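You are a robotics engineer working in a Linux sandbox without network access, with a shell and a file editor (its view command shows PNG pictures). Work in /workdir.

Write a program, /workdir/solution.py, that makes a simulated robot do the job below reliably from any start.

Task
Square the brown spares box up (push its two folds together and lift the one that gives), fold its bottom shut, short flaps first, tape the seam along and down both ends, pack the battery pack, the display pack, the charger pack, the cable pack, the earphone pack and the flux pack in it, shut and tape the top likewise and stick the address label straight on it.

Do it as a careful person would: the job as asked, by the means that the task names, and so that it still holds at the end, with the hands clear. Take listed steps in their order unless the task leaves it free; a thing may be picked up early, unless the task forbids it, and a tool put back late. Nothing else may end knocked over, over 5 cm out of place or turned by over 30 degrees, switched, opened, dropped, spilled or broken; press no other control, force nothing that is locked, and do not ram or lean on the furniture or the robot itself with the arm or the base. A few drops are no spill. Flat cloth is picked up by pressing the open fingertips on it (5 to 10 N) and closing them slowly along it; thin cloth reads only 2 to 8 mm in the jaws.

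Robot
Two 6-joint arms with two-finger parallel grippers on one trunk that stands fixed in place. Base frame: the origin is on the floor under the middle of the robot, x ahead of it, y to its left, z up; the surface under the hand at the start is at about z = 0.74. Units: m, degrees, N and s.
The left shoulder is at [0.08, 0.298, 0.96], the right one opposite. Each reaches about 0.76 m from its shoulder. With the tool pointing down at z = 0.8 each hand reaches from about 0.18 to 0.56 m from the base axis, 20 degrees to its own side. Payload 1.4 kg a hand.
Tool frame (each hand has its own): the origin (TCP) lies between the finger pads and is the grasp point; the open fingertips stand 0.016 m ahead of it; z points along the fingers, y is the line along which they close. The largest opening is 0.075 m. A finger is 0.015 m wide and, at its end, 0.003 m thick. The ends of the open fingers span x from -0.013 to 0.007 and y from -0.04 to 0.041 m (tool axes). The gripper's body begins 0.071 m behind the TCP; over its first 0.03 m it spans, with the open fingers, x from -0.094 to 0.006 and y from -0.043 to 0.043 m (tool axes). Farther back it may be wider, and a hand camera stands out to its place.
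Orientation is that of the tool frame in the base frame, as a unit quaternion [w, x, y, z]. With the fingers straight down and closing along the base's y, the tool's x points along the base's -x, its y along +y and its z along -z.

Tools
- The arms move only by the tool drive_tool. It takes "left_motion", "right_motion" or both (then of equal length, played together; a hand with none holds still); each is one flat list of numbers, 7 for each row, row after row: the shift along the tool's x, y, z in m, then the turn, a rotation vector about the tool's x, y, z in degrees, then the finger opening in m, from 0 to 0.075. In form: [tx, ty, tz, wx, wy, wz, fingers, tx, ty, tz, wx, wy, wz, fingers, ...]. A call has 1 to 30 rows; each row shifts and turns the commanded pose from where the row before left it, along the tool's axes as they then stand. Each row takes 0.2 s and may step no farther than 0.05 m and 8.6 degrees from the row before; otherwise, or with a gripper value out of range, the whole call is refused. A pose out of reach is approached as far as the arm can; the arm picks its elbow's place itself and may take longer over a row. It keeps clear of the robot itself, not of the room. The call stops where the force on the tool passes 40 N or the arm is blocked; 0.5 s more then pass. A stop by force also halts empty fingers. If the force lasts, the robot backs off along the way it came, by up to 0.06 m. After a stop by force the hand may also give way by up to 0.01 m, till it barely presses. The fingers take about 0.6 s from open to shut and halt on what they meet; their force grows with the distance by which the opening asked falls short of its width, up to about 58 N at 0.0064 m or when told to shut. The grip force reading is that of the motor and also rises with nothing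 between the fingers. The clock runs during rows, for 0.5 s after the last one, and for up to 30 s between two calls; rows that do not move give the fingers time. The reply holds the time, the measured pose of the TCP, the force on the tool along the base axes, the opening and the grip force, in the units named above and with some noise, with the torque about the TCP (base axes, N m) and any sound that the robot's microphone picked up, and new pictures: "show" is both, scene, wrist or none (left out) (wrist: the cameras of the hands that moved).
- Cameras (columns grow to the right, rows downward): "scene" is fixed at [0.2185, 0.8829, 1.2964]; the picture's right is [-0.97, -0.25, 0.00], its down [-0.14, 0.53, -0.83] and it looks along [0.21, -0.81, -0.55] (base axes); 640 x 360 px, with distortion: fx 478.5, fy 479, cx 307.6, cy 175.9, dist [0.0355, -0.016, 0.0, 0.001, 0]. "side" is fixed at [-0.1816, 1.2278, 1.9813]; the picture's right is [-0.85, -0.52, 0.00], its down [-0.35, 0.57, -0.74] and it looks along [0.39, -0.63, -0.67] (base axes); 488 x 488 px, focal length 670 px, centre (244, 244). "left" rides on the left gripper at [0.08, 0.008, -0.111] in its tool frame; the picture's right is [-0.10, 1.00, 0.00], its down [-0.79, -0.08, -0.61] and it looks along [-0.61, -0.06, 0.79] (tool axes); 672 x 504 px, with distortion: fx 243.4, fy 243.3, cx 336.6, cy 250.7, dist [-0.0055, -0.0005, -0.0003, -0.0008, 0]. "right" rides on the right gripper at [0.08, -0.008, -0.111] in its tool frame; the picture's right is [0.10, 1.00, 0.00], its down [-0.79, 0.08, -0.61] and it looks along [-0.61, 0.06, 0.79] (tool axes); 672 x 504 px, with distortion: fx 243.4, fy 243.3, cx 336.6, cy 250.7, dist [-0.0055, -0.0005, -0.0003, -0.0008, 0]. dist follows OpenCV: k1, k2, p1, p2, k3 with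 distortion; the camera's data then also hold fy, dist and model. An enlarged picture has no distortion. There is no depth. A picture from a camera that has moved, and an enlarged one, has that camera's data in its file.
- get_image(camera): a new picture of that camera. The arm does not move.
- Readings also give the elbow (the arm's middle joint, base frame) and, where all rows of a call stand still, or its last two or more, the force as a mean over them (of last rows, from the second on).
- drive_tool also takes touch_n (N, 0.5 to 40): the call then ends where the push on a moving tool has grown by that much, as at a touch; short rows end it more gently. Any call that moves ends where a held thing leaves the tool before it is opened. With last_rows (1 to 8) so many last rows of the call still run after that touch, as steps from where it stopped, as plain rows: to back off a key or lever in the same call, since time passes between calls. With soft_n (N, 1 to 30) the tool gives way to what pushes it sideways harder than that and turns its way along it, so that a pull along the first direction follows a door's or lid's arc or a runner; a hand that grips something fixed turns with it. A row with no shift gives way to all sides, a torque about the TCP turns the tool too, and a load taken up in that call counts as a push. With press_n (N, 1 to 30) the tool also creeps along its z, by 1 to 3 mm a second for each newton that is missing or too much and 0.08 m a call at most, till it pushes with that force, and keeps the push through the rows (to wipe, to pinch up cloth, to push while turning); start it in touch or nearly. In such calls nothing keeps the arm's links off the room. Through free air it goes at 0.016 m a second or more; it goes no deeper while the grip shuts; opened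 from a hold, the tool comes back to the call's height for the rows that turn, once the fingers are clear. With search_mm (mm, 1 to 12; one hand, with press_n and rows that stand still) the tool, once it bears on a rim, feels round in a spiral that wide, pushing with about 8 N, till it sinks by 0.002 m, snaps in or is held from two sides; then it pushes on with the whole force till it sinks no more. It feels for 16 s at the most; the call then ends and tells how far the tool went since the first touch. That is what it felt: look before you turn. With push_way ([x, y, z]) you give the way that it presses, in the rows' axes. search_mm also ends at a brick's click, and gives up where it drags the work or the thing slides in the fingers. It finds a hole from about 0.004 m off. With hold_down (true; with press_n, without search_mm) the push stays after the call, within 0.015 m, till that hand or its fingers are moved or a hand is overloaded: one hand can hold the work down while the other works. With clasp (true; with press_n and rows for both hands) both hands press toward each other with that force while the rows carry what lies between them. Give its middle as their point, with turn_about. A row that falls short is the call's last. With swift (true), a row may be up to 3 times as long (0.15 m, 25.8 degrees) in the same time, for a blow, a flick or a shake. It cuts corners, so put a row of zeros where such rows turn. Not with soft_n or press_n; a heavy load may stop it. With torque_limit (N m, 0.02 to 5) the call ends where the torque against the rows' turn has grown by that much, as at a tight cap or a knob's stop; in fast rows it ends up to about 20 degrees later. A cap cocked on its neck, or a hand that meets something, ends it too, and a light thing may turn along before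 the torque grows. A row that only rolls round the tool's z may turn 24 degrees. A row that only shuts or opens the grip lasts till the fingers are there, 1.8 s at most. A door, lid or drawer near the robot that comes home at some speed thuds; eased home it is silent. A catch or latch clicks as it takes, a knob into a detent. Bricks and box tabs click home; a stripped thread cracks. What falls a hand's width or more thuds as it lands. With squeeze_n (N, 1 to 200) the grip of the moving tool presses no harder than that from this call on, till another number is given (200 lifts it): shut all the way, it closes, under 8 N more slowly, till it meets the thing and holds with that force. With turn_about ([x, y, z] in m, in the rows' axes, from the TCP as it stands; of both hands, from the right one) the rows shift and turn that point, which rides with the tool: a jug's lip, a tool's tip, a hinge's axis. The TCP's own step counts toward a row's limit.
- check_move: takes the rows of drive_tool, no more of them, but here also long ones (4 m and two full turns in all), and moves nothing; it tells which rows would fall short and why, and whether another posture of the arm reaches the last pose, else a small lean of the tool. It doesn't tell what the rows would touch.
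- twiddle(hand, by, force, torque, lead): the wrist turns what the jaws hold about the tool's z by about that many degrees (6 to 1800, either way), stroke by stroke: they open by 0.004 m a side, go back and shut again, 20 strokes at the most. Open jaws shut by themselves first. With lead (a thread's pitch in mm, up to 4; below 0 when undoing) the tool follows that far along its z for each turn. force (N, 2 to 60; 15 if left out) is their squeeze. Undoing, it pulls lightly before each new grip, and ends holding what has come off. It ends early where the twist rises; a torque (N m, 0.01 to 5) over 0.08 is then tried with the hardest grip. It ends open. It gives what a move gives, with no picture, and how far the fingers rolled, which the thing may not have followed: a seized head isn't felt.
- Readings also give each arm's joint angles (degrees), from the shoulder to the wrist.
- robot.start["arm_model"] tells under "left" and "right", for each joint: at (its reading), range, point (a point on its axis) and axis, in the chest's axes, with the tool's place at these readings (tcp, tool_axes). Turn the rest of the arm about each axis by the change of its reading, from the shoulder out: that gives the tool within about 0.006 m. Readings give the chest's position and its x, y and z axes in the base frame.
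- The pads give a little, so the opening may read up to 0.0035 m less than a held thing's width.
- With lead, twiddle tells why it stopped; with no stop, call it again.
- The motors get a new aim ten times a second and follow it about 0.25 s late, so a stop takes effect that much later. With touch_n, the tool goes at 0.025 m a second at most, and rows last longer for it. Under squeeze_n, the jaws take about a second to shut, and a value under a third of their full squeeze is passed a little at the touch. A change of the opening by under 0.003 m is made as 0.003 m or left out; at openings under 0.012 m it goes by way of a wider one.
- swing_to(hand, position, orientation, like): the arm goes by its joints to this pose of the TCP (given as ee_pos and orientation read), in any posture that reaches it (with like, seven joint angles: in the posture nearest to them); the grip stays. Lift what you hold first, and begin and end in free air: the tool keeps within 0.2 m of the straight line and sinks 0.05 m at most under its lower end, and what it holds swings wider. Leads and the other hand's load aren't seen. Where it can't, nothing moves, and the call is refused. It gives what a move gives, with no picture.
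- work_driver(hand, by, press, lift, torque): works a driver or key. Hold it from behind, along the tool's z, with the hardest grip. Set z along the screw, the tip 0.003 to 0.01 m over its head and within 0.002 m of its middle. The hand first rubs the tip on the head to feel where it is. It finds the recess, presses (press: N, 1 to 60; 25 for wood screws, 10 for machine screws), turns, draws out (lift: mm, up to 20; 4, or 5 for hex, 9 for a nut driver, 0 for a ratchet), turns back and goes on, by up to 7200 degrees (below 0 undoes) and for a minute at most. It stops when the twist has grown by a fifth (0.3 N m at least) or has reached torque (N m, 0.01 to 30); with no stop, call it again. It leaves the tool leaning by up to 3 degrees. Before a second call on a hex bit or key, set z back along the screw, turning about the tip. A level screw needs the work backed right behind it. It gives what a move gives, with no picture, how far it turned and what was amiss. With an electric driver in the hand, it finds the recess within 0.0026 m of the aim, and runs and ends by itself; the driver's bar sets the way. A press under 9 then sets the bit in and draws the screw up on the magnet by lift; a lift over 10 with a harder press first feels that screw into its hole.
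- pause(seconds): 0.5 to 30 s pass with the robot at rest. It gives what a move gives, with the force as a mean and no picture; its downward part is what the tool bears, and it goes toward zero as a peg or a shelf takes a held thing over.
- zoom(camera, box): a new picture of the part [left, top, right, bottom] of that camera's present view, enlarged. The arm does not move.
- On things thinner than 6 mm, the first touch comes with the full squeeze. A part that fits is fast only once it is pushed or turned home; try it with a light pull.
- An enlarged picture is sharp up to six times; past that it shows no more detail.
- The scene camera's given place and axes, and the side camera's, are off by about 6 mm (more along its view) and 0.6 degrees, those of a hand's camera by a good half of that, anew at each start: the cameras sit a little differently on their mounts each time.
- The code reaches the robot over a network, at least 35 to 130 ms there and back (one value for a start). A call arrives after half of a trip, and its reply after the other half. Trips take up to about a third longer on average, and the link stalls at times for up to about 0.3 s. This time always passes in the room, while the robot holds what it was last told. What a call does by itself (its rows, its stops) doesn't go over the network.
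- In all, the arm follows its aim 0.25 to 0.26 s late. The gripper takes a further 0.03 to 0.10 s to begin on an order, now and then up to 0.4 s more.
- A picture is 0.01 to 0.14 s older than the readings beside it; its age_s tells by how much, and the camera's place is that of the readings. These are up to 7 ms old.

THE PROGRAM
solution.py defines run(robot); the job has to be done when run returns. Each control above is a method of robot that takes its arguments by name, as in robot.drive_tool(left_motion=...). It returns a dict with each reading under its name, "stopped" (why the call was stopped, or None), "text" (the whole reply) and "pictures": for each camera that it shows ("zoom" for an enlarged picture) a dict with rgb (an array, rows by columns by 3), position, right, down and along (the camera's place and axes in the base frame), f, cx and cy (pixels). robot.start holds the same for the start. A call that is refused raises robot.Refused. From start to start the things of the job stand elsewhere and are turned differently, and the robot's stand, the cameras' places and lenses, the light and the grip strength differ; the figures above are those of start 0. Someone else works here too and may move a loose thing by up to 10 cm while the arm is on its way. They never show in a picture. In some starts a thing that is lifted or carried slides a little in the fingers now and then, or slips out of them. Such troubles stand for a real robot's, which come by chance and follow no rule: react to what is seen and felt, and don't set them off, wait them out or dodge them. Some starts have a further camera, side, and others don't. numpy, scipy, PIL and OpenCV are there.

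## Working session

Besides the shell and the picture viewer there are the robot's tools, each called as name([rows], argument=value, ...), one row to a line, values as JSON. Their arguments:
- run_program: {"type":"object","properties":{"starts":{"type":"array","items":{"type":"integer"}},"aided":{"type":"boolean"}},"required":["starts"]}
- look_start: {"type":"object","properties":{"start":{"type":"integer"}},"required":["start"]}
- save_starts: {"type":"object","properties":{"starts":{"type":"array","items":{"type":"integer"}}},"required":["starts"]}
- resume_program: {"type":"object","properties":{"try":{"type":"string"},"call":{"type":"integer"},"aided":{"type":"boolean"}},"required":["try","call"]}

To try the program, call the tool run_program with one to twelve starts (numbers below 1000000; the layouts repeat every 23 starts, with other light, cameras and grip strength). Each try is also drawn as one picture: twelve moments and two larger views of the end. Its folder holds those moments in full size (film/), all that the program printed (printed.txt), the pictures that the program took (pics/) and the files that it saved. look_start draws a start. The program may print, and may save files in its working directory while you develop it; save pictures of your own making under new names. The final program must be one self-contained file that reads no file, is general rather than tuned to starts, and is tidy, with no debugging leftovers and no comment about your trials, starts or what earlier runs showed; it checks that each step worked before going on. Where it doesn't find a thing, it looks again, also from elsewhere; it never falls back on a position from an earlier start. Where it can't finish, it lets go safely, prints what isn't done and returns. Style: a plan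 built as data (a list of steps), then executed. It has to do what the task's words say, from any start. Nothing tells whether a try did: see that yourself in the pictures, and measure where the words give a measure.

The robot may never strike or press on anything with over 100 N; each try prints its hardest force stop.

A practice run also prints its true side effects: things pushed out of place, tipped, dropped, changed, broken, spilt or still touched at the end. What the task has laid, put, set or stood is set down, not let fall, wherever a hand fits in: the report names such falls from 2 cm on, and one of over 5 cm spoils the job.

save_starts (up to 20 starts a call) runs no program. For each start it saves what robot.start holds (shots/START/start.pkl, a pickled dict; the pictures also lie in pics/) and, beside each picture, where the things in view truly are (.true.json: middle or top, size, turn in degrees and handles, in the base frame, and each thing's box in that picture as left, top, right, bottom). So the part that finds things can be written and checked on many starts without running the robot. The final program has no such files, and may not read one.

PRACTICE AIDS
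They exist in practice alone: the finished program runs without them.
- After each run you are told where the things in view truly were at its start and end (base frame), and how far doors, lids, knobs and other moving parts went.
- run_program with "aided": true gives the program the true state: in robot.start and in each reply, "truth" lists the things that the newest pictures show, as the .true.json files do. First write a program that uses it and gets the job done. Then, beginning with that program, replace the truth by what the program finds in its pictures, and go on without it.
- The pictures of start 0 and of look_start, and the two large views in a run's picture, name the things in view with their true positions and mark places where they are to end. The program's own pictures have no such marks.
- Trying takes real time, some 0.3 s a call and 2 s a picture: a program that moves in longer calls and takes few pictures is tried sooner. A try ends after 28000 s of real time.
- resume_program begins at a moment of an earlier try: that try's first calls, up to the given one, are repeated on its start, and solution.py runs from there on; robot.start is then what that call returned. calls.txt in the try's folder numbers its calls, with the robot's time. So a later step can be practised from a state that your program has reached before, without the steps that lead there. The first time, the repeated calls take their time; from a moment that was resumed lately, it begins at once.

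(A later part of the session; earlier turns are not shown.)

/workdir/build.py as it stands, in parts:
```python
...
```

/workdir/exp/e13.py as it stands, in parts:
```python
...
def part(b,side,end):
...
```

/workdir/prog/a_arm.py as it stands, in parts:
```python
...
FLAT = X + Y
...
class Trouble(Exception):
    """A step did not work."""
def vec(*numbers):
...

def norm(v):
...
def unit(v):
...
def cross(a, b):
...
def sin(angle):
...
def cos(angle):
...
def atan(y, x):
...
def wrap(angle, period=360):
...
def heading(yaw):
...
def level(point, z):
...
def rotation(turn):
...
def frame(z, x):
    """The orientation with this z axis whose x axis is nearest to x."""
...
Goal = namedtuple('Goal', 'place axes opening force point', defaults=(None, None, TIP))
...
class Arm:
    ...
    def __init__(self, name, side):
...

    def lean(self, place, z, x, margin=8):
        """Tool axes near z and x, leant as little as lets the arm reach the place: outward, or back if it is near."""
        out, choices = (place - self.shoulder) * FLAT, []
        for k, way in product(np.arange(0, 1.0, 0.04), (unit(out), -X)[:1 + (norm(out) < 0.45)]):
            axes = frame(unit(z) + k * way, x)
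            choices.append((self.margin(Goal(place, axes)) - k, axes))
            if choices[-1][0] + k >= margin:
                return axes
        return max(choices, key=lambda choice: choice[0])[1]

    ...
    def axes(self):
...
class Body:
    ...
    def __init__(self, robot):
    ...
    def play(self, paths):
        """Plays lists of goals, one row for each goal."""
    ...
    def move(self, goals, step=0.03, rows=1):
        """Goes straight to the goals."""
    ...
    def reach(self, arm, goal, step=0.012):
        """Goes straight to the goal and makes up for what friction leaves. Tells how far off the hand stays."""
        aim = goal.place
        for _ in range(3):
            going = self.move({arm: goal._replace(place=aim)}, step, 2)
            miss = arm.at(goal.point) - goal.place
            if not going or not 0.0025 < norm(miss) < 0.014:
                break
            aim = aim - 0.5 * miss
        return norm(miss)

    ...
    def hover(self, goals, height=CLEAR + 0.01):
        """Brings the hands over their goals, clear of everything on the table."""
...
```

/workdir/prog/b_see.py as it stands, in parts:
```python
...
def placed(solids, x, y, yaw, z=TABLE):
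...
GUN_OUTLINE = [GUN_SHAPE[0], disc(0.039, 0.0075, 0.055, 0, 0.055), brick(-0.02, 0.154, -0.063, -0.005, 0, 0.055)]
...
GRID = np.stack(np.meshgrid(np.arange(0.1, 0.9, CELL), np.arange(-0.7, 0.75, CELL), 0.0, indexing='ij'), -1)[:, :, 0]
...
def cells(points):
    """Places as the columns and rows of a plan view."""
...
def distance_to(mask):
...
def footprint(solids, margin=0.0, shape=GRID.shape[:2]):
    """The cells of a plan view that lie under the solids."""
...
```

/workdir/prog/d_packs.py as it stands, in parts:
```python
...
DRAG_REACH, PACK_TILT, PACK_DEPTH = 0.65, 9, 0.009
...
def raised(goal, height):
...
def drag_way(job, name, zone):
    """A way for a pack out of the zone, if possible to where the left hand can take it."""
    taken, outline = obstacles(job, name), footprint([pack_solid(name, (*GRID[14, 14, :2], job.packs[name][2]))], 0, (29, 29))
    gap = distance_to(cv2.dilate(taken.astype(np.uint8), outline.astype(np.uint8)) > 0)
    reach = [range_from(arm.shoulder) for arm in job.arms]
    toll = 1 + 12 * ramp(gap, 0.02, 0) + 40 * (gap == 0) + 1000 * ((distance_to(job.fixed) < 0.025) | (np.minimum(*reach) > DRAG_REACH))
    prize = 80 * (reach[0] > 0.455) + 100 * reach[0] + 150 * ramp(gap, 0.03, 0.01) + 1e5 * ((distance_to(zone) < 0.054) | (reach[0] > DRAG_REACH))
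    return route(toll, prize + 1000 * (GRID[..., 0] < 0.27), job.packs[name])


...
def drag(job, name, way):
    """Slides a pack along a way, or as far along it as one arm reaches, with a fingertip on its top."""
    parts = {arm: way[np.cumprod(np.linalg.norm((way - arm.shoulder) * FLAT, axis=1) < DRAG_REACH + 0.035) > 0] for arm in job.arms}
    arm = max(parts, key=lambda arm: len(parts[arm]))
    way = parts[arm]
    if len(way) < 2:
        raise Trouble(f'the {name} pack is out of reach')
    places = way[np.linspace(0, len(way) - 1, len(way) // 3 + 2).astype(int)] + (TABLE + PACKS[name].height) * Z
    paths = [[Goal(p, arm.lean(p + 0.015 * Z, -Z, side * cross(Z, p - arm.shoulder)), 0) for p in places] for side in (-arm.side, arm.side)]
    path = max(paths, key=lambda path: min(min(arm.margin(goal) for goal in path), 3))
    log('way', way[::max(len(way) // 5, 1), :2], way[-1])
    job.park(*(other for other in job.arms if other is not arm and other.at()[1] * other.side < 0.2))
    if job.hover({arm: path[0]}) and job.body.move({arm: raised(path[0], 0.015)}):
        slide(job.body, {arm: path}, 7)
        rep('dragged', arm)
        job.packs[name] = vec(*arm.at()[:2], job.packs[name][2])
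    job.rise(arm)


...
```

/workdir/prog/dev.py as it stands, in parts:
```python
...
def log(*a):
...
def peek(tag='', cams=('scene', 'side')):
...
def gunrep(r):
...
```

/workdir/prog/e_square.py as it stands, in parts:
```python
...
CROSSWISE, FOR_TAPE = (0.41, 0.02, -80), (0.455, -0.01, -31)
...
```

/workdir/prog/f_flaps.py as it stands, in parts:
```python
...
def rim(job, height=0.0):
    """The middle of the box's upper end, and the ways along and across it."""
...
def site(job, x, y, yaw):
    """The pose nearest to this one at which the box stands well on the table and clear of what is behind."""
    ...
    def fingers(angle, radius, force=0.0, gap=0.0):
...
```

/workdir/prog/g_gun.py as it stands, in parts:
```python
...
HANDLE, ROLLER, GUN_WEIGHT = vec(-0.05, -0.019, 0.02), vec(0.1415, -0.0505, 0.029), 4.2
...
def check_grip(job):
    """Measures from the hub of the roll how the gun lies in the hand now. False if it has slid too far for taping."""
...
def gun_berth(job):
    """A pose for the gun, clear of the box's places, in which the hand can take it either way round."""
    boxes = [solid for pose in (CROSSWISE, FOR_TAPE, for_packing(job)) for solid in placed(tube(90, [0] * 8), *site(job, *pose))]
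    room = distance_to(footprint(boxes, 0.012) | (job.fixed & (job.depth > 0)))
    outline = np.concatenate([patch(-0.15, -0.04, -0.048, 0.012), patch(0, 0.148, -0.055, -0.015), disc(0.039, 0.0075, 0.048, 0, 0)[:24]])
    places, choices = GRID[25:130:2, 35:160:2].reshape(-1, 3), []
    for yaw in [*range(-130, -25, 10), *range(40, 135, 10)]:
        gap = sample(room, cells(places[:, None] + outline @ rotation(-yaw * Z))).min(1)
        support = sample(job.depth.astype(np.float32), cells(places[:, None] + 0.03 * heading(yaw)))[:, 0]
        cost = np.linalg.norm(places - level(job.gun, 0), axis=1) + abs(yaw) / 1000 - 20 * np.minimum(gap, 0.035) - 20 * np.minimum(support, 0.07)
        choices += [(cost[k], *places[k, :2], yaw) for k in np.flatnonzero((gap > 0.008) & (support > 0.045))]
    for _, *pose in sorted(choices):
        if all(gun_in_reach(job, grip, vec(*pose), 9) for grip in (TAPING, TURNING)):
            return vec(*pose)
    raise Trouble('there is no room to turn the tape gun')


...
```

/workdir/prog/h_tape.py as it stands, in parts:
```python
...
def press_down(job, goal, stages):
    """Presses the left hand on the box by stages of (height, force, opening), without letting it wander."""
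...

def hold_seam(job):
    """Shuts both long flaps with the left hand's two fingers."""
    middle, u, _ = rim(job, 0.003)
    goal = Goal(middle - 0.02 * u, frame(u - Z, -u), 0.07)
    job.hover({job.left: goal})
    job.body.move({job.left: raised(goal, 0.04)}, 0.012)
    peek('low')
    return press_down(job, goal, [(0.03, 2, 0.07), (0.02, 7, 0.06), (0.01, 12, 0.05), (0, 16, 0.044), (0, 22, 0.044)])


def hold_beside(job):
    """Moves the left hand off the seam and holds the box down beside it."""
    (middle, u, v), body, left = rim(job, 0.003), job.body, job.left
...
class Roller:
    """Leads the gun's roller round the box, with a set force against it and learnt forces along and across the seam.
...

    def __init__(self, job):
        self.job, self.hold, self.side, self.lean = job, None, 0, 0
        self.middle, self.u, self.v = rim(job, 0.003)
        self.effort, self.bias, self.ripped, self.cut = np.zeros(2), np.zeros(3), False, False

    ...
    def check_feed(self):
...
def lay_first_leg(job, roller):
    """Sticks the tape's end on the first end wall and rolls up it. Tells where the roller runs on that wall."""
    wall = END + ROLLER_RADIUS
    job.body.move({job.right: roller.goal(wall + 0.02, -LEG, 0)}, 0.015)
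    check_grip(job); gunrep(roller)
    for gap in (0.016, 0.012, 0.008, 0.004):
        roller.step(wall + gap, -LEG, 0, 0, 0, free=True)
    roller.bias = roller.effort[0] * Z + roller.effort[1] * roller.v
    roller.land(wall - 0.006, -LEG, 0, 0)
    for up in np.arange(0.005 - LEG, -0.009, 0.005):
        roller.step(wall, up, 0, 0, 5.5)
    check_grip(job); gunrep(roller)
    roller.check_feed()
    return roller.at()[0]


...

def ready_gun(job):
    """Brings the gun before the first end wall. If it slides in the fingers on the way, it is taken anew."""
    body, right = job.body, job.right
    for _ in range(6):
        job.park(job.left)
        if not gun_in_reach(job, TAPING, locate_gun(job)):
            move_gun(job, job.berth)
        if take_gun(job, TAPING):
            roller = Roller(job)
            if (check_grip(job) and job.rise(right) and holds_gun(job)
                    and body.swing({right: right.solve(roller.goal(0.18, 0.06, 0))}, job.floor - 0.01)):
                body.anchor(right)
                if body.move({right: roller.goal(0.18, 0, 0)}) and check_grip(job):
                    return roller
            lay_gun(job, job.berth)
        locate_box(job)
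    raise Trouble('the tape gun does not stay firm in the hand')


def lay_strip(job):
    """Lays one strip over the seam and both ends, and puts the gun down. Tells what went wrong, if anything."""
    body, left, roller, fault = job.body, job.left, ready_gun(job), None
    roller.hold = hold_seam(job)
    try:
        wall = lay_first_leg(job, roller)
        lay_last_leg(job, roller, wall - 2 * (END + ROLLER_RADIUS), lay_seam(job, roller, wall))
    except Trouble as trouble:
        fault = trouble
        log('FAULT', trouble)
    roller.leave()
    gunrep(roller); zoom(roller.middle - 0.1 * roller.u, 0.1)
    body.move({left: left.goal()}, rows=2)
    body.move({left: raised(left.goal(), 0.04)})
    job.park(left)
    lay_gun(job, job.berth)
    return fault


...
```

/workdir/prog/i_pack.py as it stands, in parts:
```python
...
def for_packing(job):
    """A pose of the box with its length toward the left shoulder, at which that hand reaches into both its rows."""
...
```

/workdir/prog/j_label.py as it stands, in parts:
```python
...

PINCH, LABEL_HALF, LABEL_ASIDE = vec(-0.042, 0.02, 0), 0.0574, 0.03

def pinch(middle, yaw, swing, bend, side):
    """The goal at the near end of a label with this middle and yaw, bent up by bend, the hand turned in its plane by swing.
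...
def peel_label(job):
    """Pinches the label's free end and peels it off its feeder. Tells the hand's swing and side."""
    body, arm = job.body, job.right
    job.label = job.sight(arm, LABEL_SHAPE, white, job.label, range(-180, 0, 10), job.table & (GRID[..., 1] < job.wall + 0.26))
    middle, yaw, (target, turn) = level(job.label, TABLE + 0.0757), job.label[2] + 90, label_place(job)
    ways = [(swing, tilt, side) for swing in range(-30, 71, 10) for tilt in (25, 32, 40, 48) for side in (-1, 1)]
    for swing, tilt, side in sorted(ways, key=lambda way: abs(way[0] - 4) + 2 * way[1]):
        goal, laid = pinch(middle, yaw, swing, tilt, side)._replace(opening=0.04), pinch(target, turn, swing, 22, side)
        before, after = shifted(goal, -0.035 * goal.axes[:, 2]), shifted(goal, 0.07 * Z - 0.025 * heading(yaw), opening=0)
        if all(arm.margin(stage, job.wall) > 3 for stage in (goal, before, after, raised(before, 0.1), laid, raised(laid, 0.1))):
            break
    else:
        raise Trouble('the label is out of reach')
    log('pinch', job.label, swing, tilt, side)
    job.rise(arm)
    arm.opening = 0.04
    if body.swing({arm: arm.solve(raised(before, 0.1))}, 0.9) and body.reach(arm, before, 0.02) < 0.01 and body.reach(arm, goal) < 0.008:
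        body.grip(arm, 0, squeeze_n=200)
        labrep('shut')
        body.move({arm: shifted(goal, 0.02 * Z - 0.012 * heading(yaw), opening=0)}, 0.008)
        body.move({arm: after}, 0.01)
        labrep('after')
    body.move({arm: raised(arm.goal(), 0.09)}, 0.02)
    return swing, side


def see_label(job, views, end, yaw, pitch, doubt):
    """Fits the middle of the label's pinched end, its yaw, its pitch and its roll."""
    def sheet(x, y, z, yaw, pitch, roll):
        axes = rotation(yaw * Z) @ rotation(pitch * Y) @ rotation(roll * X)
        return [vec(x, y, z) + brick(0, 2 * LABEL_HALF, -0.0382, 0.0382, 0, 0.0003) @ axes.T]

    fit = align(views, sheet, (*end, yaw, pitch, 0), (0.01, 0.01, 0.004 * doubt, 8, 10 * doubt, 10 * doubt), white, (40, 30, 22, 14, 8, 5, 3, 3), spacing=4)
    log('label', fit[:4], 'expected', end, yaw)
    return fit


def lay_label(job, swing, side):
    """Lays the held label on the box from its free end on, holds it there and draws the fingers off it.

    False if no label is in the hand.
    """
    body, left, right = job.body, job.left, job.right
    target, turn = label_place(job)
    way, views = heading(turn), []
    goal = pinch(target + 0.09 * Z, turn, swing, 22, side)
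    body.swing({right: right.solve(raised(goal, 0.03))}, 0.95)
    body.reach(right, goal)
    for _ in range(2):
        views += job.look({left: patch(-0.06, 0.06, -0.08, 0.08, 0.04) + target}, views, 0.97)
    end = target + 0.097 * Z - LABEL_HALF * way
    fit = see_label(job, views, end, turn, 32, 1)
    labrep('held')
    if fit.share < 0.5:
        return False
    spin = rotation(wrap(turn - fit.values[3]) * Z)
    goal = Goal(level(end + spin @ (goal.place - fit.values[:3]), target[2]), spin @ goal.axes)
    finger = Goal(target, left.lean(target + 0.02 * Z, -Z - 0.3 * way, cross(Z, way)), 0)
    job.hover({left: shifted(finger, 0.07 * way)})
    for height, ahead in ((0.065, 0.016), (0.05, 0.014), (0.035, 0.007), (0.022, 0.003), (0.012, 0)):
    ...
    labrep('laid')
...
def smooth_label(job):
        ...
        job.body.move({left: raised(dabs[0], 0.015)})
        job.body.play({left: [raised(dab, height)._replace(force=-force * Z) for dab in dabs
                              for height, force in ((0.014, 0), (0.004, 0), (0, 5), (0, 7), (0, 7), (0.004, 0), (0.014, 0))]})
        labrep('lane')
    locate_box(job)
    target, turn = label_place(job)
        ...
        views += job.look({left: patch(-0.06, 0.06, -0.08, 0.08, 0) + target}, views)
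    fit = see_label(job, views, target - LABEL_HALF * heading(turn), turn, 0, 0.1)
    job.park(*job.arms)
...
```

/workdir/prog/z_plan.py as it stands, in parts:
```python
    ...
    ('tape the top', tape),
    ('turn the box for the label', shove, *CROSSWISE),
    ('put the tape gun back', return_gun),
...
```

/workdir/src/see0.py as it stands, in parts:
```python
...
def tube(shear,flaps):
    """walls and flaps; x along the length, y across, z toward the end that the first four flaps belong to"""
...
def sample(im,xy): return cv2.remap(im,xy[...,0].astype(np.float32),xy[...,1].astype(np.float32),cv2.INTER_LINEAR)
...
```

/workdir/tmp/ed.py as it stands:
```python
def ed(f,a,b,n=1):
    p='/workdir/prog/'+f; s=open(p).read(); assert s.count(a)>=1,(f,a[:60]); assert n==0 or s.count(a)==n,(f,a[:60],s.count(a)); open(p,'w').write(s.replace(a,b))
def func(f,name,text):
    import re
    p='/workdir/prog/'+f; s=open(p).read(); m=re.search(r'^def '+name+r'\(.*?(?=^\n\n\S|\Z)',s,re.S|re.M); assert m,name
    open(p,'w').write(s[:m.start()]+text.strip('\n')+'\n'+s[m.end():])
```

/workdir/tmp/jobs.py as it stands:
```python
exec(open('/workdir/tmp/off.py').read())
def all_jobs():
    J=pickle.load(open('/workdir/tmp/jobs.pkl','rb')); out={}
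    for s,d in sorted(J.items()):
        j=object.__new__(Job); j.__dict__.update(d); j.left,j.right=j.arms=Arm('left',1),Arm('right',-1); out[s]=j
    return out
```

```bash
cd /workdir && cat > tmp/e91.py <<'EOF'
exec(open('tmp/ed.py').read())
# label
ed('j_label.py', """    ways = [(swing, tilt, side) for swing in range(-30, 71, 10) for tilt in (25, 32, 40, 48) for side in (-1, 1)]
    for swing, tilt, side in sorted(ways, key=lambda way: abs(way[0] - 4) + 2 * way[1]):
        goal, laid = pinch(middle, yaw, swing, tilt, side)._replace(opening=0.04), pinch(target, turn, swing, 22, side)
""", """    for swing, bend, side in sorted(product(range(-40, 111, 10), (25, 32, 40), (-1, 1)), key=lambda way: abs(way[0] - 4) + 2 * way[1]):
        goal, laid = pinch(middle, yaw, swing, bend, side)._replace(opening=0.04), pinch(target, turn, swing, LAID_BEND, side)
""")
ed('j_label.py', "log('pinch', job.label, swing, tilt, side)", "log('pinch', job.label, swing, bend, side)")
ed('j_label.py', "PINCH, LABEL_HALF, LABEL_ASIDE = vec(-0.042, 0.02, 0), 0.0574, 0.03", "PINCH, LABEL_HALF, LABEL_ASIDE, LAID_BEND = vec(-0.042, 0.02, 0), 0.0574, 0.03, 24")
ed('j_label.py', "goal = pinch(target + 0.09 * Z, turn, swing, 22, side)", "goal = pinch(target + 0.09 * Z, turn, swing, LAID_BEND, side)")
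ed('j_label.py', "def see_label(job, views, end, yaw, pitch, doubt):", "def see_label(views, end, angles, doubt):")
ed('j_label.py', "(*end, yaw, pitch, 0), (0.01", "(*end, *angles), (0.01")
ed('j_label.py', "log('label', fit[:4], 'expected', end, yaw)", "log('label', fit[:4], 'expected', end, angles)")
ed('j_label.py', "    fit = see_label(job, views, end, turn, 32, 1)\n", """    normal = goal.axes[:, 1] * np.sign(goal.axes[2, 1])
    fit = see_label(views, end, (turn, LAID_BEND + 9, atan(normal @ cross(way, Z), normal[2])), 1)
""")
ed('j_label.py', "    spin = rotation(wrap(turn - fit.values[3]) * Z)\n", """    yaw, pitch, roll = fit.values[3:]
    spin = rotation(wrap(turn - yaw + 2 * atan(sin(pitch / 2) * sin(roll / 2), cos(pitch / 2) * cos(roll / 2))) * Z)
""")
ed('j_label.py', "see_label(job, views, target - LABEL_HALF * heading(turn), turn, 0, 0.1)", "see_label(views, target - LABEL_HALF * heading(turn), (turn, 0, 0), 0.1)")
ed('j_label.py', """        job.body.play({left: [raised(dab, height)._replace(force=-force * Z) for dab in dabs
                              for height, force in ((0.014, 0), (0.004, 0), (0, 5), (0, 7), (0, 7), (0.004, 0), (0.014, 0))]})
""", """        job.body.play({left: [raised(dab, height)._replace(force=-force * Z) for dab in dabs for height, force in DAB]})
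""")
ed('j_label.py', "0.0574, 0.03, 24\n", "0.0574, 0.03, 24\nDAB = (0.012, 0), (0.005, 0), (0.001, 0), (0, 1.5), (0, 4), (0, 7), (0, 7), (0.002, 1), (0.012, 0)\n")
ed('z_plan.py', "('turn the box for the label', shove, *CROSSWISE)", "('turn the box for the label', shove, *FOR_LABEL)")
EOF
python3 tmp/e91.py; grep -n "CROSSWISE\b.*=" prog/e_square.py | head -3; sed -n '/^def clasp/,/^def locate_box/p' prog/e_square.py | head -120; grep -n "^PACKS" -A8 prog/b_see.py
```

```text
7:CROSSWISE, FOR_TAPE = (0.41, 0.02, -80), (0.455, -0.01, -31)
def clasp(job, middle, yaw, gap=0.0, force=0.0):
    """Goals for the two shut hands against the end walls."""
    u, goals = heading(yaw), {}
    for arm in job.arms:
        inward = arm.side * u
        place = middle - (LENGTH / 2 + CARD + gap) * inward
        goals[arm] = Goal(place, arm.lean(place, 0.68 * inward - 0.7 * Z + 0.22 * cross(Z, u), cross(u, Z)), 0, force * inward)
    return goals


def take_between(job, middle, yaw, force):
    job.hover(clasp(job, middle, yaw, 0.035))
    job.body.move(clasp(job, middle, yaw, 0.014))
    job.body.move(clasp(job, middle, yaw), 0.005)
    job.body.move(clasp(job, middle, yaw, 0, force), rows=3)


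def let_go(job, middle, yaw):
    job.body.move(clasp(job, middle, yaw, 0.004), rows=2)
    job.body.move(clasp(job, middle, yaw, 0.035), 0.012)
    job.rise(*job.arms)


def raising(job, target, dip, along, swing, rows):
    """Goals for a hand that takes the upper flap at the near end and tips the box up onto its far end at the target.

    The hand begins dipped so far below level, so far along the flap's edge, and swung so far in the flap's plane.
    """
    goals = []
    for k in np.linspace(0, 1, rows):
        pitch, pose = dip + (88 - dip) * k, job.box[:3] + (target - job.box[:3]) * min(k / 0.7, 1)
        u, v = heading(pose[2]), heading(pose[2] + 90)
        height = (2 * HALF + FLAP) * sin(90 * k) + (WIDTH + 1.5 * CARD) * cos(90 * k) + np.interp(k, (0, 0.15, 0.7, 1), (0, 0.025, 0.02, 0.011))
        hinge, inward = level(pose, TABLE + height) + along * u + (k * (HALF + WIDTH / 2) - HALF) * v, cos(pitch) * v - sin(pitch) * Z
        axes = frame(cos(swing) * inward + sin(swing) * u, -u)
        if not goals:
            goals = [Goal(hinge - FLAP * v + 0.016 * cross(u, inward) + depth * inward, axes, 0.06) for depth in (-0.018, 0.032)]
        goals.append(Goal(hinge - 0.05 * inward + 0.008 * (1 - k) * v, axes, 0))
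    return goals


def plan_raising(job):
    """The place and the goals for tipping the box up, with the flattest hand that the left arm can manage."""
    ways = product((0.06, 0.1, 0.14), (27, 34, 41, 48), (0, 0.03, -0.03, 0.06, -0.06), range(-10, 41, 10))
    for y, *grasp in sorted(ways, key=lambda way: 200 * way[0] + way[1] + 150 * abs(way[2]) + abs(way[3]) / 10):
        target = vec(max(job.edge + 0.1, 0.37), y, -80)
        if all(job.left.margin(goal) > 3 for goal in raising(job, target, *grasp, 4)):
            log('raising', y, grasp)
            return target, raising(job, target, *grasp, 22)
    raise Trouble('the flap of the box is out of reach')


def stand_up(job):
    """Pinches the upper bottom flap and tips the open box up by it."""
    body, left = job.body, job.left
    for _ in range(4):
        target, (before, inside, *path) = plan_raising(job)
        job.park(job.right)
        job.rise(left)
        left.opening = before.opening
        if body.swing({left: left.solve(raised(before, 0.06))}, 0.92) and body.reach(left, before) < 0.01 and body.reach(left, inside) < 0.01:
            zoom(inside.place, 0.12)
            for k, opening in ((0.3, 0.045), (0.6, 0.03), (0.9, 0.016), (1, 0)):
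                body.play({left: [shifted(inside, k * (path[0].place - inside.place), opening=opening)]})
            rep('pinched', left); peek(); zoom(inside.place, 0.12)
            if body.play({left: path}):
                job.box[:3], job.middle = target, STILTS
            rep('stood', left)
        job.floor = 1.0
        body.grip(left, 0.05)
        body.move({left: shifted(left.goal(), -0.035 * left.axes[:, 2])}, 0.015)
        job.rise(left)
        left.opening = 0
        locate_box(job, (STILTS if job.middle is None else None, job.flaps))
        if job.middle == STILTS:
            return
        if job.box[3] < 84:
            square_up(job)
    raise Trouble('the box does not stand up')


def locate_box(job, *others):
270:PACKS = {'battery': Pack(0.05, 0.07, 0.022, blue), 'display': Pack(0.05, 0.068, 0.024, black),
271-         'charger': Pack(0.046, 0.06, 0.036, white), 'cable': Pack(0.042, 0.072, 0.028, orange),
272-         'earphone': Pack(0.048, 0.056, 0.03, green), 'flux': Pack(0.042, 0.042, 0.032, purple)}
273-
274-
275-def placed(solids, x, y, yaw, z=TABLE):
276-    return [solid @ rotation(-yaw * Z) + vec(x, y, z) for solid in solids]
277-
278-
```

```bash
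cd /workdir && sed -n '1,/^def clasp/p' prog/e_square.py
```

```text
# ---------------------------------------------------------------- squaring the box up

FOLD = (LENGTH + WIDTH) / 2
STILTS, UPRIGHT = TABLE + FLAP + HALF, TABLE + CARD / 2 + HALF
CROSSWISE, FOR_TAPE = (0.41, 0.02, -80), (0.455, -0.01, -31)


def flat_place(job):
    """Where the flat box is best opened: well on the table, with room for a finger beside the tape gun."""
    taken = footprint(placed(GUN_OUTLINE, *job.gun))
    for y in np.arange(-0.01, 0.15, 0.005):
        pose = vec(max(0.405, job.edge + 0.1), y, -87)
        if not (taken & footprint(placed([brick(-FOLD, FOLD, -0.125, 0.125, 0, 0), brick(0, FOLD + 0.03, -0.04, 0.04, 0, 0)], *pose), 0.012)).any():
            break
    return pose


def work_zone(job):
    """The part of the table that the box and the hands need."""
    target = flat_place(job)
    swept = [solid for pose in np.linspace(job.box[:3], target, 6)[1:] for solid in lying_tube(*pose, 2)]
    return footprint(swept, 0.008) | (range_from(level(target, 0) - (FOLD + 0.02) * heading(target[2])) < 0.065) | (GRID[..., 1] < 0.23)


def make_room(job):
    clear_zone(job, work_zone(job))


def locate_lying(job, shear=2):
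    """Measures the place, yaw and shear of the box while it lies on a long wall."""
    views, guess = [], vec(*job.box[:3], shear)
    for attempt in range(3):
        corners = lying_tube(*guess).reshape(-1, 3)[::7]
        for _ in range(1 + attempt):
            views += job.look({arm: corners if attempt == 0 else patch(0.2, 0.66, -0.26, 0.3) for arm in job.arms}, views)
        if attempt:
            guess[:3] = find_shape(plan_view(views, brown, TABLE + 0.008), lying_tube(0, 0, 0, 2), range(-150, 30, 4))[0]
        fits = [align(views, lying_tube, guess + vec(0, 0, 0, more), (0.02, 0.02, 5, 15), brown, (40, 30, 22, 14, 8, 5, 3, 3))
                for more in ((0,) if shear == 2 else (0, -20, 20, 2 - shear))]
        fit = max(fits, key=lambda fit: fit.share)
        log('lying', fit.values, fit.share, fit.count, state(2))
        if fit.share > 0.6:
            job.box = fit.values
            return job.box
    raise Trouble('the box is not to be seen')


def slide_flat(job):
    """Slides the flat box to its place with a fingertip of each hand, aiming past it since the fingers give."""
    target = flat_place(job)
    for attempt in range(8):
        pose = locate_lying(job)[:3]
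        change = target - pose
        if norm(change[:2]) < 0.012 + 0.002 * attempt and abs(change[2]) < 4 + attempt:
            return
        change *= min(1, 40 / max(abs(change[2]), 1))
        change += np.clip(0.6 * change, (-0.008, -0.008, -4), (0.008, 0.008, 4))
        paths = {arm: [] for arm in job.arms}
        for k in np.linspace(0, 1, int(norm(change[:2]) / 0.012 + abs(change[2]) / 5) + 3):
            for arm in job.arms:
                out = heading(90 * arm.side + (k - 0.5) * change[2])
                place = level(pose + k * change, TABLE + 0.009) + 0.095 * out
                paths[arm].append(Goal(place, arm.lean(place, 0.25 * X - Z - 0.4 * out, -X), 0))
        if job.hover({arm: path[0] for arm, path in paths.items()}) and job.body.move({arm: raised(path[0], 0.015) for arm, path in paths.items()}):
            slide(job.body, paths, 5 + attempt / 2)
            job.box[:3] = pose + change
        job.rise(*job.arms)
    raise Trouble('the flat box does not slide')


def folds(job):
    """The box's left fold and its hinge on the table, and the ways along and across it."""
    x, y, yaw, shear = job.box
    u = heading(yaw)
    middle = vec(x, y, TABLE + CARD) - WIDTH / 2 * cos(shear) * u
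    return middle - LENGTH / 2 * u, middle + LENGTH / 2 * u, u, cross(Z, u)


def stop_at_fold(fold, u, v):
    """The left fingertip as a stop at the left fold."""
    return Goal(level(fold, TABLE) - 0.004 * u, frame(sin(42) * u - cos(42) * Z + 0.1 * v, -v), 0)


def shifted(goal, by, **changes):
    return goal._replace(place=goal.place + by, **changes)


def touch_down(job, goals):
    """Brings fingertips down on the table, and tells how high it is to each of them."""
    job.hover(goals)
    job.body.move({arm: raised(goal, 0.015) for arm, goal in goals.items()})
    job.body.move({arm: raised(goal, -0.004) for arm, goal in goals.items()}, 0.005)
    return [np.clip(arm.at()[2] - TABLE, -0.005, 0.005) for arm in goals]


def crack(job):
    """Pushes the two folds together and lifts the right one as it gives, till the end walls are upright."""
    body, left, right = job.body, job.left, job.right
    fold, hinge, u, v = folds(job)
    stop, push = stop_at_fold(fold, u, v), Goal(level(hinge, TABLE) + (WIDTH + 0.005) * u, frame(0.08 * v - Z, -v), 0)
    ground = touch_down(job, {left: shifted(stop, -0.014 * u), right: shifted(push, 0.014 * u)})
    stop, push = raised(stop, ground[0]), raised(push, ground[1] + 0.003)
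    body.move({left: shifted(stop, 0.002 * Z - 0.014 * u), right: shifted(push, 0.001 * Z + 0.014 * u)}, rows=2)
    body.move({left: raised(stop, 0.001), right: push}, 0.005)

    def squeeze(angle, force, rows=2):
        place = hinge + (WIDTH + 0.003) * (cos(angle) * u + sin(angle) * Z) + (ground[1] - 0.004) * Z
        way = unit(place - stop.place)
        return body.move({left: stop._replace(force=force * (way @ u) * u - (4 + 0.3 * force) * Z),
                          right: Goal(place, right.lean(place, 0.08 * v - Z, -v, 2), 0, 0.4 * Z - force * way)}, rows=rows)

    squeeze(1, 6)
    squeeze(12, 6, 4)
    span = norm(right.at() - left.at())
    for force in (12, 16, 19, 22, 25, 28, 31, 31):
        squeeze(np.interp(force, (12, 22), (14, 22)), force, 3)
        rep(f'F{force} {(span - norm(right.at() - left.at())) * 1000:.1f}', right); peek()
        given = norm(right.at() - left.at()) < span + 0.0013 - 0.00056 * force
        if given:
            break
    extra, angle = 0, 12
    for _ in range(16 * given):
        reach = right.at() - (left.at() - stop.place) @ u * u - hinge
        last, angle = angle, atan(reach[2] + 0.004, reach @ u)
        if angle > 92 or angle < 10:
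            break
        extra = np.clip(extra + 0.15 * (10 - (angle - last)), -3, 8)
        squeeze(angle + 10, np.interp(angle, (14, 25, 60, 95), (force, 0.6 * force, 6, 5)) + extra)
        log('arc', angle, norm(reach), extra)
    body.pause(3)
    for back in np.arange(angle - 10, 35, -12) if given else (3,):
        squeeze(back, np.interp(back, (3, 30, 60, 90), (3, -6, 0, 2)))
    body.move({left: shifted(stop, 0.004 * Z - 0.01 * u), right: right.goal()._replace(place=right.at() + 0.03 * u)})
    body.move({left: shifted(stop, 0.05 * Z - 0.04 * u)})
    job.rise(left, right)
    job.box[:2] += (WIDTH / 2 * (cos(45) - 1) * u)[:2]
    job.box[3] = 45


def overbend(job, most):
    """Takes the raised fold between two fingers and bends the walls past square, since they spring back."""
    body, left, right = job.body, job.left, job.right
    fold, hinge, u, v = folds(job)

    def notch(angle, force=0, slope=None, off=0):
        tilt = np.interp(angle, (0, 90, 145), (45, 40, 22))
        corner = hinge + WIDTH * (cos(angle) * u + sin(angle) * Z) + 0.0035 * (u + Z)
        upper = corner - 0.033 * (cos(tilt) + sin(tilt) / np.tan(np.radians(max(angle, 90 - tilt)))) * u
        place, way = upper + 0.0165 * (cos(tilt) * u - sin(tilt) * Z), unit(corner - fold)
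        way = way if slope is None else cos(slope) * u + sin(slope) * Z
        return Goal(place + off * way, right.lean(place, 0.15 * v - cos(tilt) * Z - sin(tilt) * u, -v), 0.03, -force * way)

    stop, start = stop_at_fold(fold, u, v), job.box[3]
    job.hover({right: notch(start, off=0.05)})
    stop = raised(stop, touch_down(job, {left: shifted(stop, -0.014 * u)})[0])
    body.move({left: shifted(stop, 0.002 * Z - 0.014 * u), right: notch(start, off=0.04)}, rows=2)
    body.move({left: raised(stop, 0.001), right: notch(start, off=0.012)}, 0.008)
    body.move({left: stop._replace(force=-5 * Z), right: notch(start, 2)}, 0.006)
    rep('nest'); peek()
    angles = np.arange(start, 108, 4)
    body.play({left: [stop._replace(force=3 * u - 7 * Z)] * len(angles), right: [notch(angle, 4.5) for angle in angles]})
    rep('108'); peek()
    body.move({right: notch(108, 7, 62)}, rows=2)
    body.move({left: shifted(stop, 0.003 * Z - 0.005 * u)})
    body.move({left: shifted(stop, 0.1 * Z - 0.15 * u)}, 0.025)
    rep('free'); peek()
    body.play({right: [notch(angle, 6, 62) for angle in np.linspace(108, most, 12)]})
    rep('most', right); peek()
    zoom(hinge, 0.3)
    body.pause(9)
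    peek()
    body.play({right: [notch(angle, np.interp(angle, (90, most), (0, 4)), 62) for angle in np.linspace(most, 88, 12)]
               + [notch(88, off=off) for off in (0.02, 0.04)]})
    job.rise(left, right)
    job.box[:2] += (WIDTH / 2 * (cos(90) - cos(start)) * u)[:2]
    job.box[3] = 90


def square_up(job):
    most = 140
    for _ in range(6):
        if job.box[3] < 25:
            job.floor = LOW_CLEAR
            slide_flat(job)
            job.floor = 0.92
            crack(job)
        else:
            overbend(job, most)
            most += 4
        if locate_lying(job, job.box[3])[3] > 84:
            return
    raise Trouble('the box does not stay square')


def clasp(job, middle, yaw, gap=0.0, force=0.0):
```

```bash
cd /workdir && cat > tmp/e92.py <<'EOF'
exec(open('tmp/ed.py').read())
ed('e_square.py', "CROSSWISE, FOR_TAPE = (0.41, 0.02, -80), (0.455, -0.01, -31)", "CROSSWISE, FOR_TAPE, FOR_LABEL = (0.41, 0.02, -80), (0.455, -0.01, -31), (0.41, 0.02, -95)")
# drag
ed('a_arm.py', "def lean(self, place, z, x, margin=8):", "def lean(self, place, z, x, margin=8, most=1.0):")
ed('a_arm.py', "np.arange(0, 1.0, 0.04), (unit(out)", "np.arange(0, most, 0.04), (unit(out)")
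ed('d_packs.py', "1000 * ((distance_to(job.fixed) < 0.025) | (np.minimum(*reach) > DRAG_REACH))", "1000 * (distance_to(job.fixed) < 0.025) + 100 * (np.minimum(*reach) > DRAG_REACH)")
ed('d_packs.py', """    parts = {arm: way[np.cumprod(np.linalg.norm((way - arm.shoulder) * FLAT, axis=1) < DRAG_REACH + 0.035) > 0] for arm in job.arms}
    arm = max(parts, key=lambda arm: len(parts[arm]))
    way = parts[arm]
    if len(way) < 2:
        raise Trouble(f'the {name} pack is out of reach')
""", """    ranges = {arm: np.linalg.norm((way - arm.shoulder) * FLAT, axis=1) for arm in job.arms}
    reach = max(DRAG_REACH + 0.035, min(ranges[arm][0] for arm in job.arms) + 0.01)
    arm, way = max(((arm, way[np.cumprod(ranges[arm] < reach) > 0]) for arm in job.arms), key=lambda part: len(part[1]))
    if len(way) < 2 or reach > 0.77:
        raise Trouble(f'the {name} pack is out of reach')
""")
ed('d_packs.py', "side * cross(Z, p - arm.shoulder)), 0) for p in places]", "side * cross(Z, p - arm.shoulder), most=2.2), 0) for p in places]")
# tape
func('h_tape.py', 'hold_seam', '''
def hold_seam(job):
    """Shuts both long flaps with the left hand's two fingers."""
    middle, u, _ = rim(job, 0.003)
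    ajar = job.flaps[0] < 90
    goal = Goal(middle - 0.02 * u, frame(u - Z, -u), 0.07 if ajar else 0.044)
    job.hover({job.left: goal})
    job.body.move({job.left: raised(goal, 0.04 if ajar else 0.012)}, 0.012)
    peek('low')
    stages = [(0.03, 2, 0.07), (0.02, 7, 0.06), (0.01, 12, 0.05)] if ajar else [(0.003, 0, 0.044), (0, 4, 0.044), (0, 10, 0.044)]
    return press_down(job, goal, stages + [(0, 16, 0.044), (0, 22, 0.044)])
''')
ed('h_tape.py', """    def __init__(self, job):
        self.job, self.hold, self.side, self.lean = job, None, 0, 0
        self.middle, self.u, self.v = rim(job, 0.003)
""", """    def __init__(self, job, aside):
        self.job, self.hold, self.side, self.lean = job, None, 0, 0
        middle, self.u, self.v = rim(job, 0.003)
        self.middle = middle + aside * self.v
""")
ed('h_tape.py', "def ready_gun(job):", "def ready_gun(job, aside):")
ed('h_tape.py', "roller = Roller(job)", "roller = Roller(job, aside)")
ed('h_tape.py', "def lay_strip(job):", "def lay_strip(job, aside):")
ed('h_tape.py', "ready_gun(job), None", "ready_gun(job, aside), None")
ed('h_tape.py', """    for _ in range(3):
        fault, job.flaps = lay_strip(job), shut""", """    for aside in (0.002, 0.009, -0.006, 0.003):
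        fault, job.flaps = lay_strip(job, aside), shut""")
ed('h_tape.py', """    check_grip(job); gunrep(roller)
    for lean in np.arange(50, 24, -4):""", """    check_grip(job); gunrep(roller)
    roller.check_feed()
    for lean in np.arange(50, 24, -4):""")
ed('g_gun.py', "for pose in (CROSSWISE, FOR_TAPE, for_packing(job))", "for pose in (CROSSWISE, FOR_TAPE, FOR_LABEL, for_packing(job))")
ed('g_gun.py', """    places, choices = GRID""", """    sleeve = distance_to(footprint(placed(tube(90, [0] * 8), *site(job, *FOR_TAPE))))
    places, choices = GRID""")
ed('g_gun.py', """        choices += [(cost[k]""", """        cost -= 8 * np.minimum(sample(sleeve, cells(places[:, None] + rotation(yaw * Z) @ (HANDLE - 0.07 * X)))[:, 0], 0.115)
        choices += [(cost[k]""")
EOF
python3 tmp/e92.py; cat > tmp/t1.py <<'EOF'
exec(open('/workdir/tmp/jobs.py').read())
import time
for s,j in all_jobs().items():
    t=time.time()
    b=gun_berth(j)
    sl=distance_to(footprint(placed(tube(90, [0] * 8), *site(j, *FOR_TAPE))))
    w=level(b,0)+rotation(b[2]*Z)@(HANDLE-0.07*X)
    boxes = [solid for pose in (CROSSWISE, FOR_TAPE, FOR_LABEL, for_packing(j)) for solid in placed(tube(90, [0] * 8), *site(j, *pose))]
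    room = distance_to(footprint(boxes, 0.0))
    print(s,'edge',round(j.edge,2),'wall',round(j.wall,2),'home',j.gun.round(2),'berth',b.round(3),'wrist',sample(sl,cells(w[None,None])).round(3), 'gap',room[footprint(placed(GUN_OUTLINE,*b))].min().round(3), round(time.time()-t,1))
EOF
python3 tmp/t1.py
```

```text
0 edge 0.28 wall -0.49 home [ 0.46 -0.24  0.01] berth [ 0.48  -0.272 60.   ] wrist [[0.263]] gap 0.039 0.2
1 edge 0.19 wall -0.53 home [ 0.45 -0.28 -6.03] berth [ 0.416 -0.304 60.   ] wrist [[0.308]] gap 0.038 0.2
2 edge 0.29 wall -0.54 home [ 0.49 -0.35  0.15] berth [ 0.488 -0.352 50.   ] wrist [[0.336]] gap 0.128 0.2
3 edge 0.19 wall -0.53 home [ 0.39 -0.29  2.87] berth [ 0.392 -0.304 50.   ] wrist [[0.32]] gap 0.054 0.2
4 edge 0.19 wall -0.44 home [ 0.37 -0.21 -3.41] berth [  0.368  -0.216 -40.   ] wrist [[0.139]] gap 0.038 0.2
5 edge 0.28 wall -0.54 home [ 0.48 -0.28 -8.46] berth [ 0.472 -0.28  60.   ] wrist [[0.273]] gap 0.038 0.2
6 edge 0.18 wall -0.53 home [ 0.36 -0.3   5.99] berth [ 0.36  -0.296 50.   ] wrist [[0.33]] gap 0.035 0.2
7 edge 0.19 wall -0.49 home [ 0.39 -0.25  2.53] berth [  0.352  -0.256 -60.   ] wrist [[0.141]] gap 0.067 0.2
8 edge 0.22 wall -0.49 home [ 0.41 -0.24 -4.62] berth [  0.376  -0.224 -40.   ] wrist [[0.142]] gap 0.044 0.2
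9 edge 0.34 wall -0.44 home [ 0.52 -0.2   0.63] berth [  0.448  -0.256 -50.   ] wrist [[0.116]] gap 0.065 0.2
10 edge 0.18 wall -0.48 home [ 0.38 -0.23 -1.45] berth [  0.344  -0.192 -50.   ] wrist [[0.113]] gap 0.037 0.2
11 edge 0.33 wall -0.43 home [ 0.54 -0.17 -0.54] berth [  0.4    -0.208 -40.   ] wrist [[0.116]] gap 0.058 0.3
14 edge 0.28 wall -0.44 home [ 0.48 -0.2  -0.65] berth [  0.384  -0.216 -40.   ] wrist [[0.131]] gap 0.039 0.2
15 edge 0.18 wall -0.53 home [ 0.37 -0.3  23.44] berth [ 0.376 -0.304 50.   ] wrist [[0.329]] gap 0.051 0.2
17 edge 0.14 wall -0.43 home [ 0.37 -0.19  2.33] berth [  0.312  -0.232 -70.   ] wrist [[0.123]] gap 0.065 0.2
18 edge 0.23 wall -0.44 home [ 0.41 -0.18  2.82] berth [  0.368  -0.216 -40.   ] wrist [[0.139]] gap 0.038 0.2
20 edge 0.14 wall -0.49 home [ 0.39 -0.23 -6.81] berth [  0.384  -0.224 -40.   ] wrist [[0.111]] gap 0.042 0.2
21 edge 0.24 wall -0.59 home [  0.43  -0.34 -13.51] berth [ 0.424 -0.336 50.   ] wrist [[0.333]] gap 0.088 0.2
22 edge 0.27 wall -0.59 home [ 0.47 -0.35  2.25] berth [ 0.472 -0.344 50.   ] wrist [[0.332]] gap 0.113 0.2
```

```bash
cd /workdir && ./build.py
```

```text
(no output)
```

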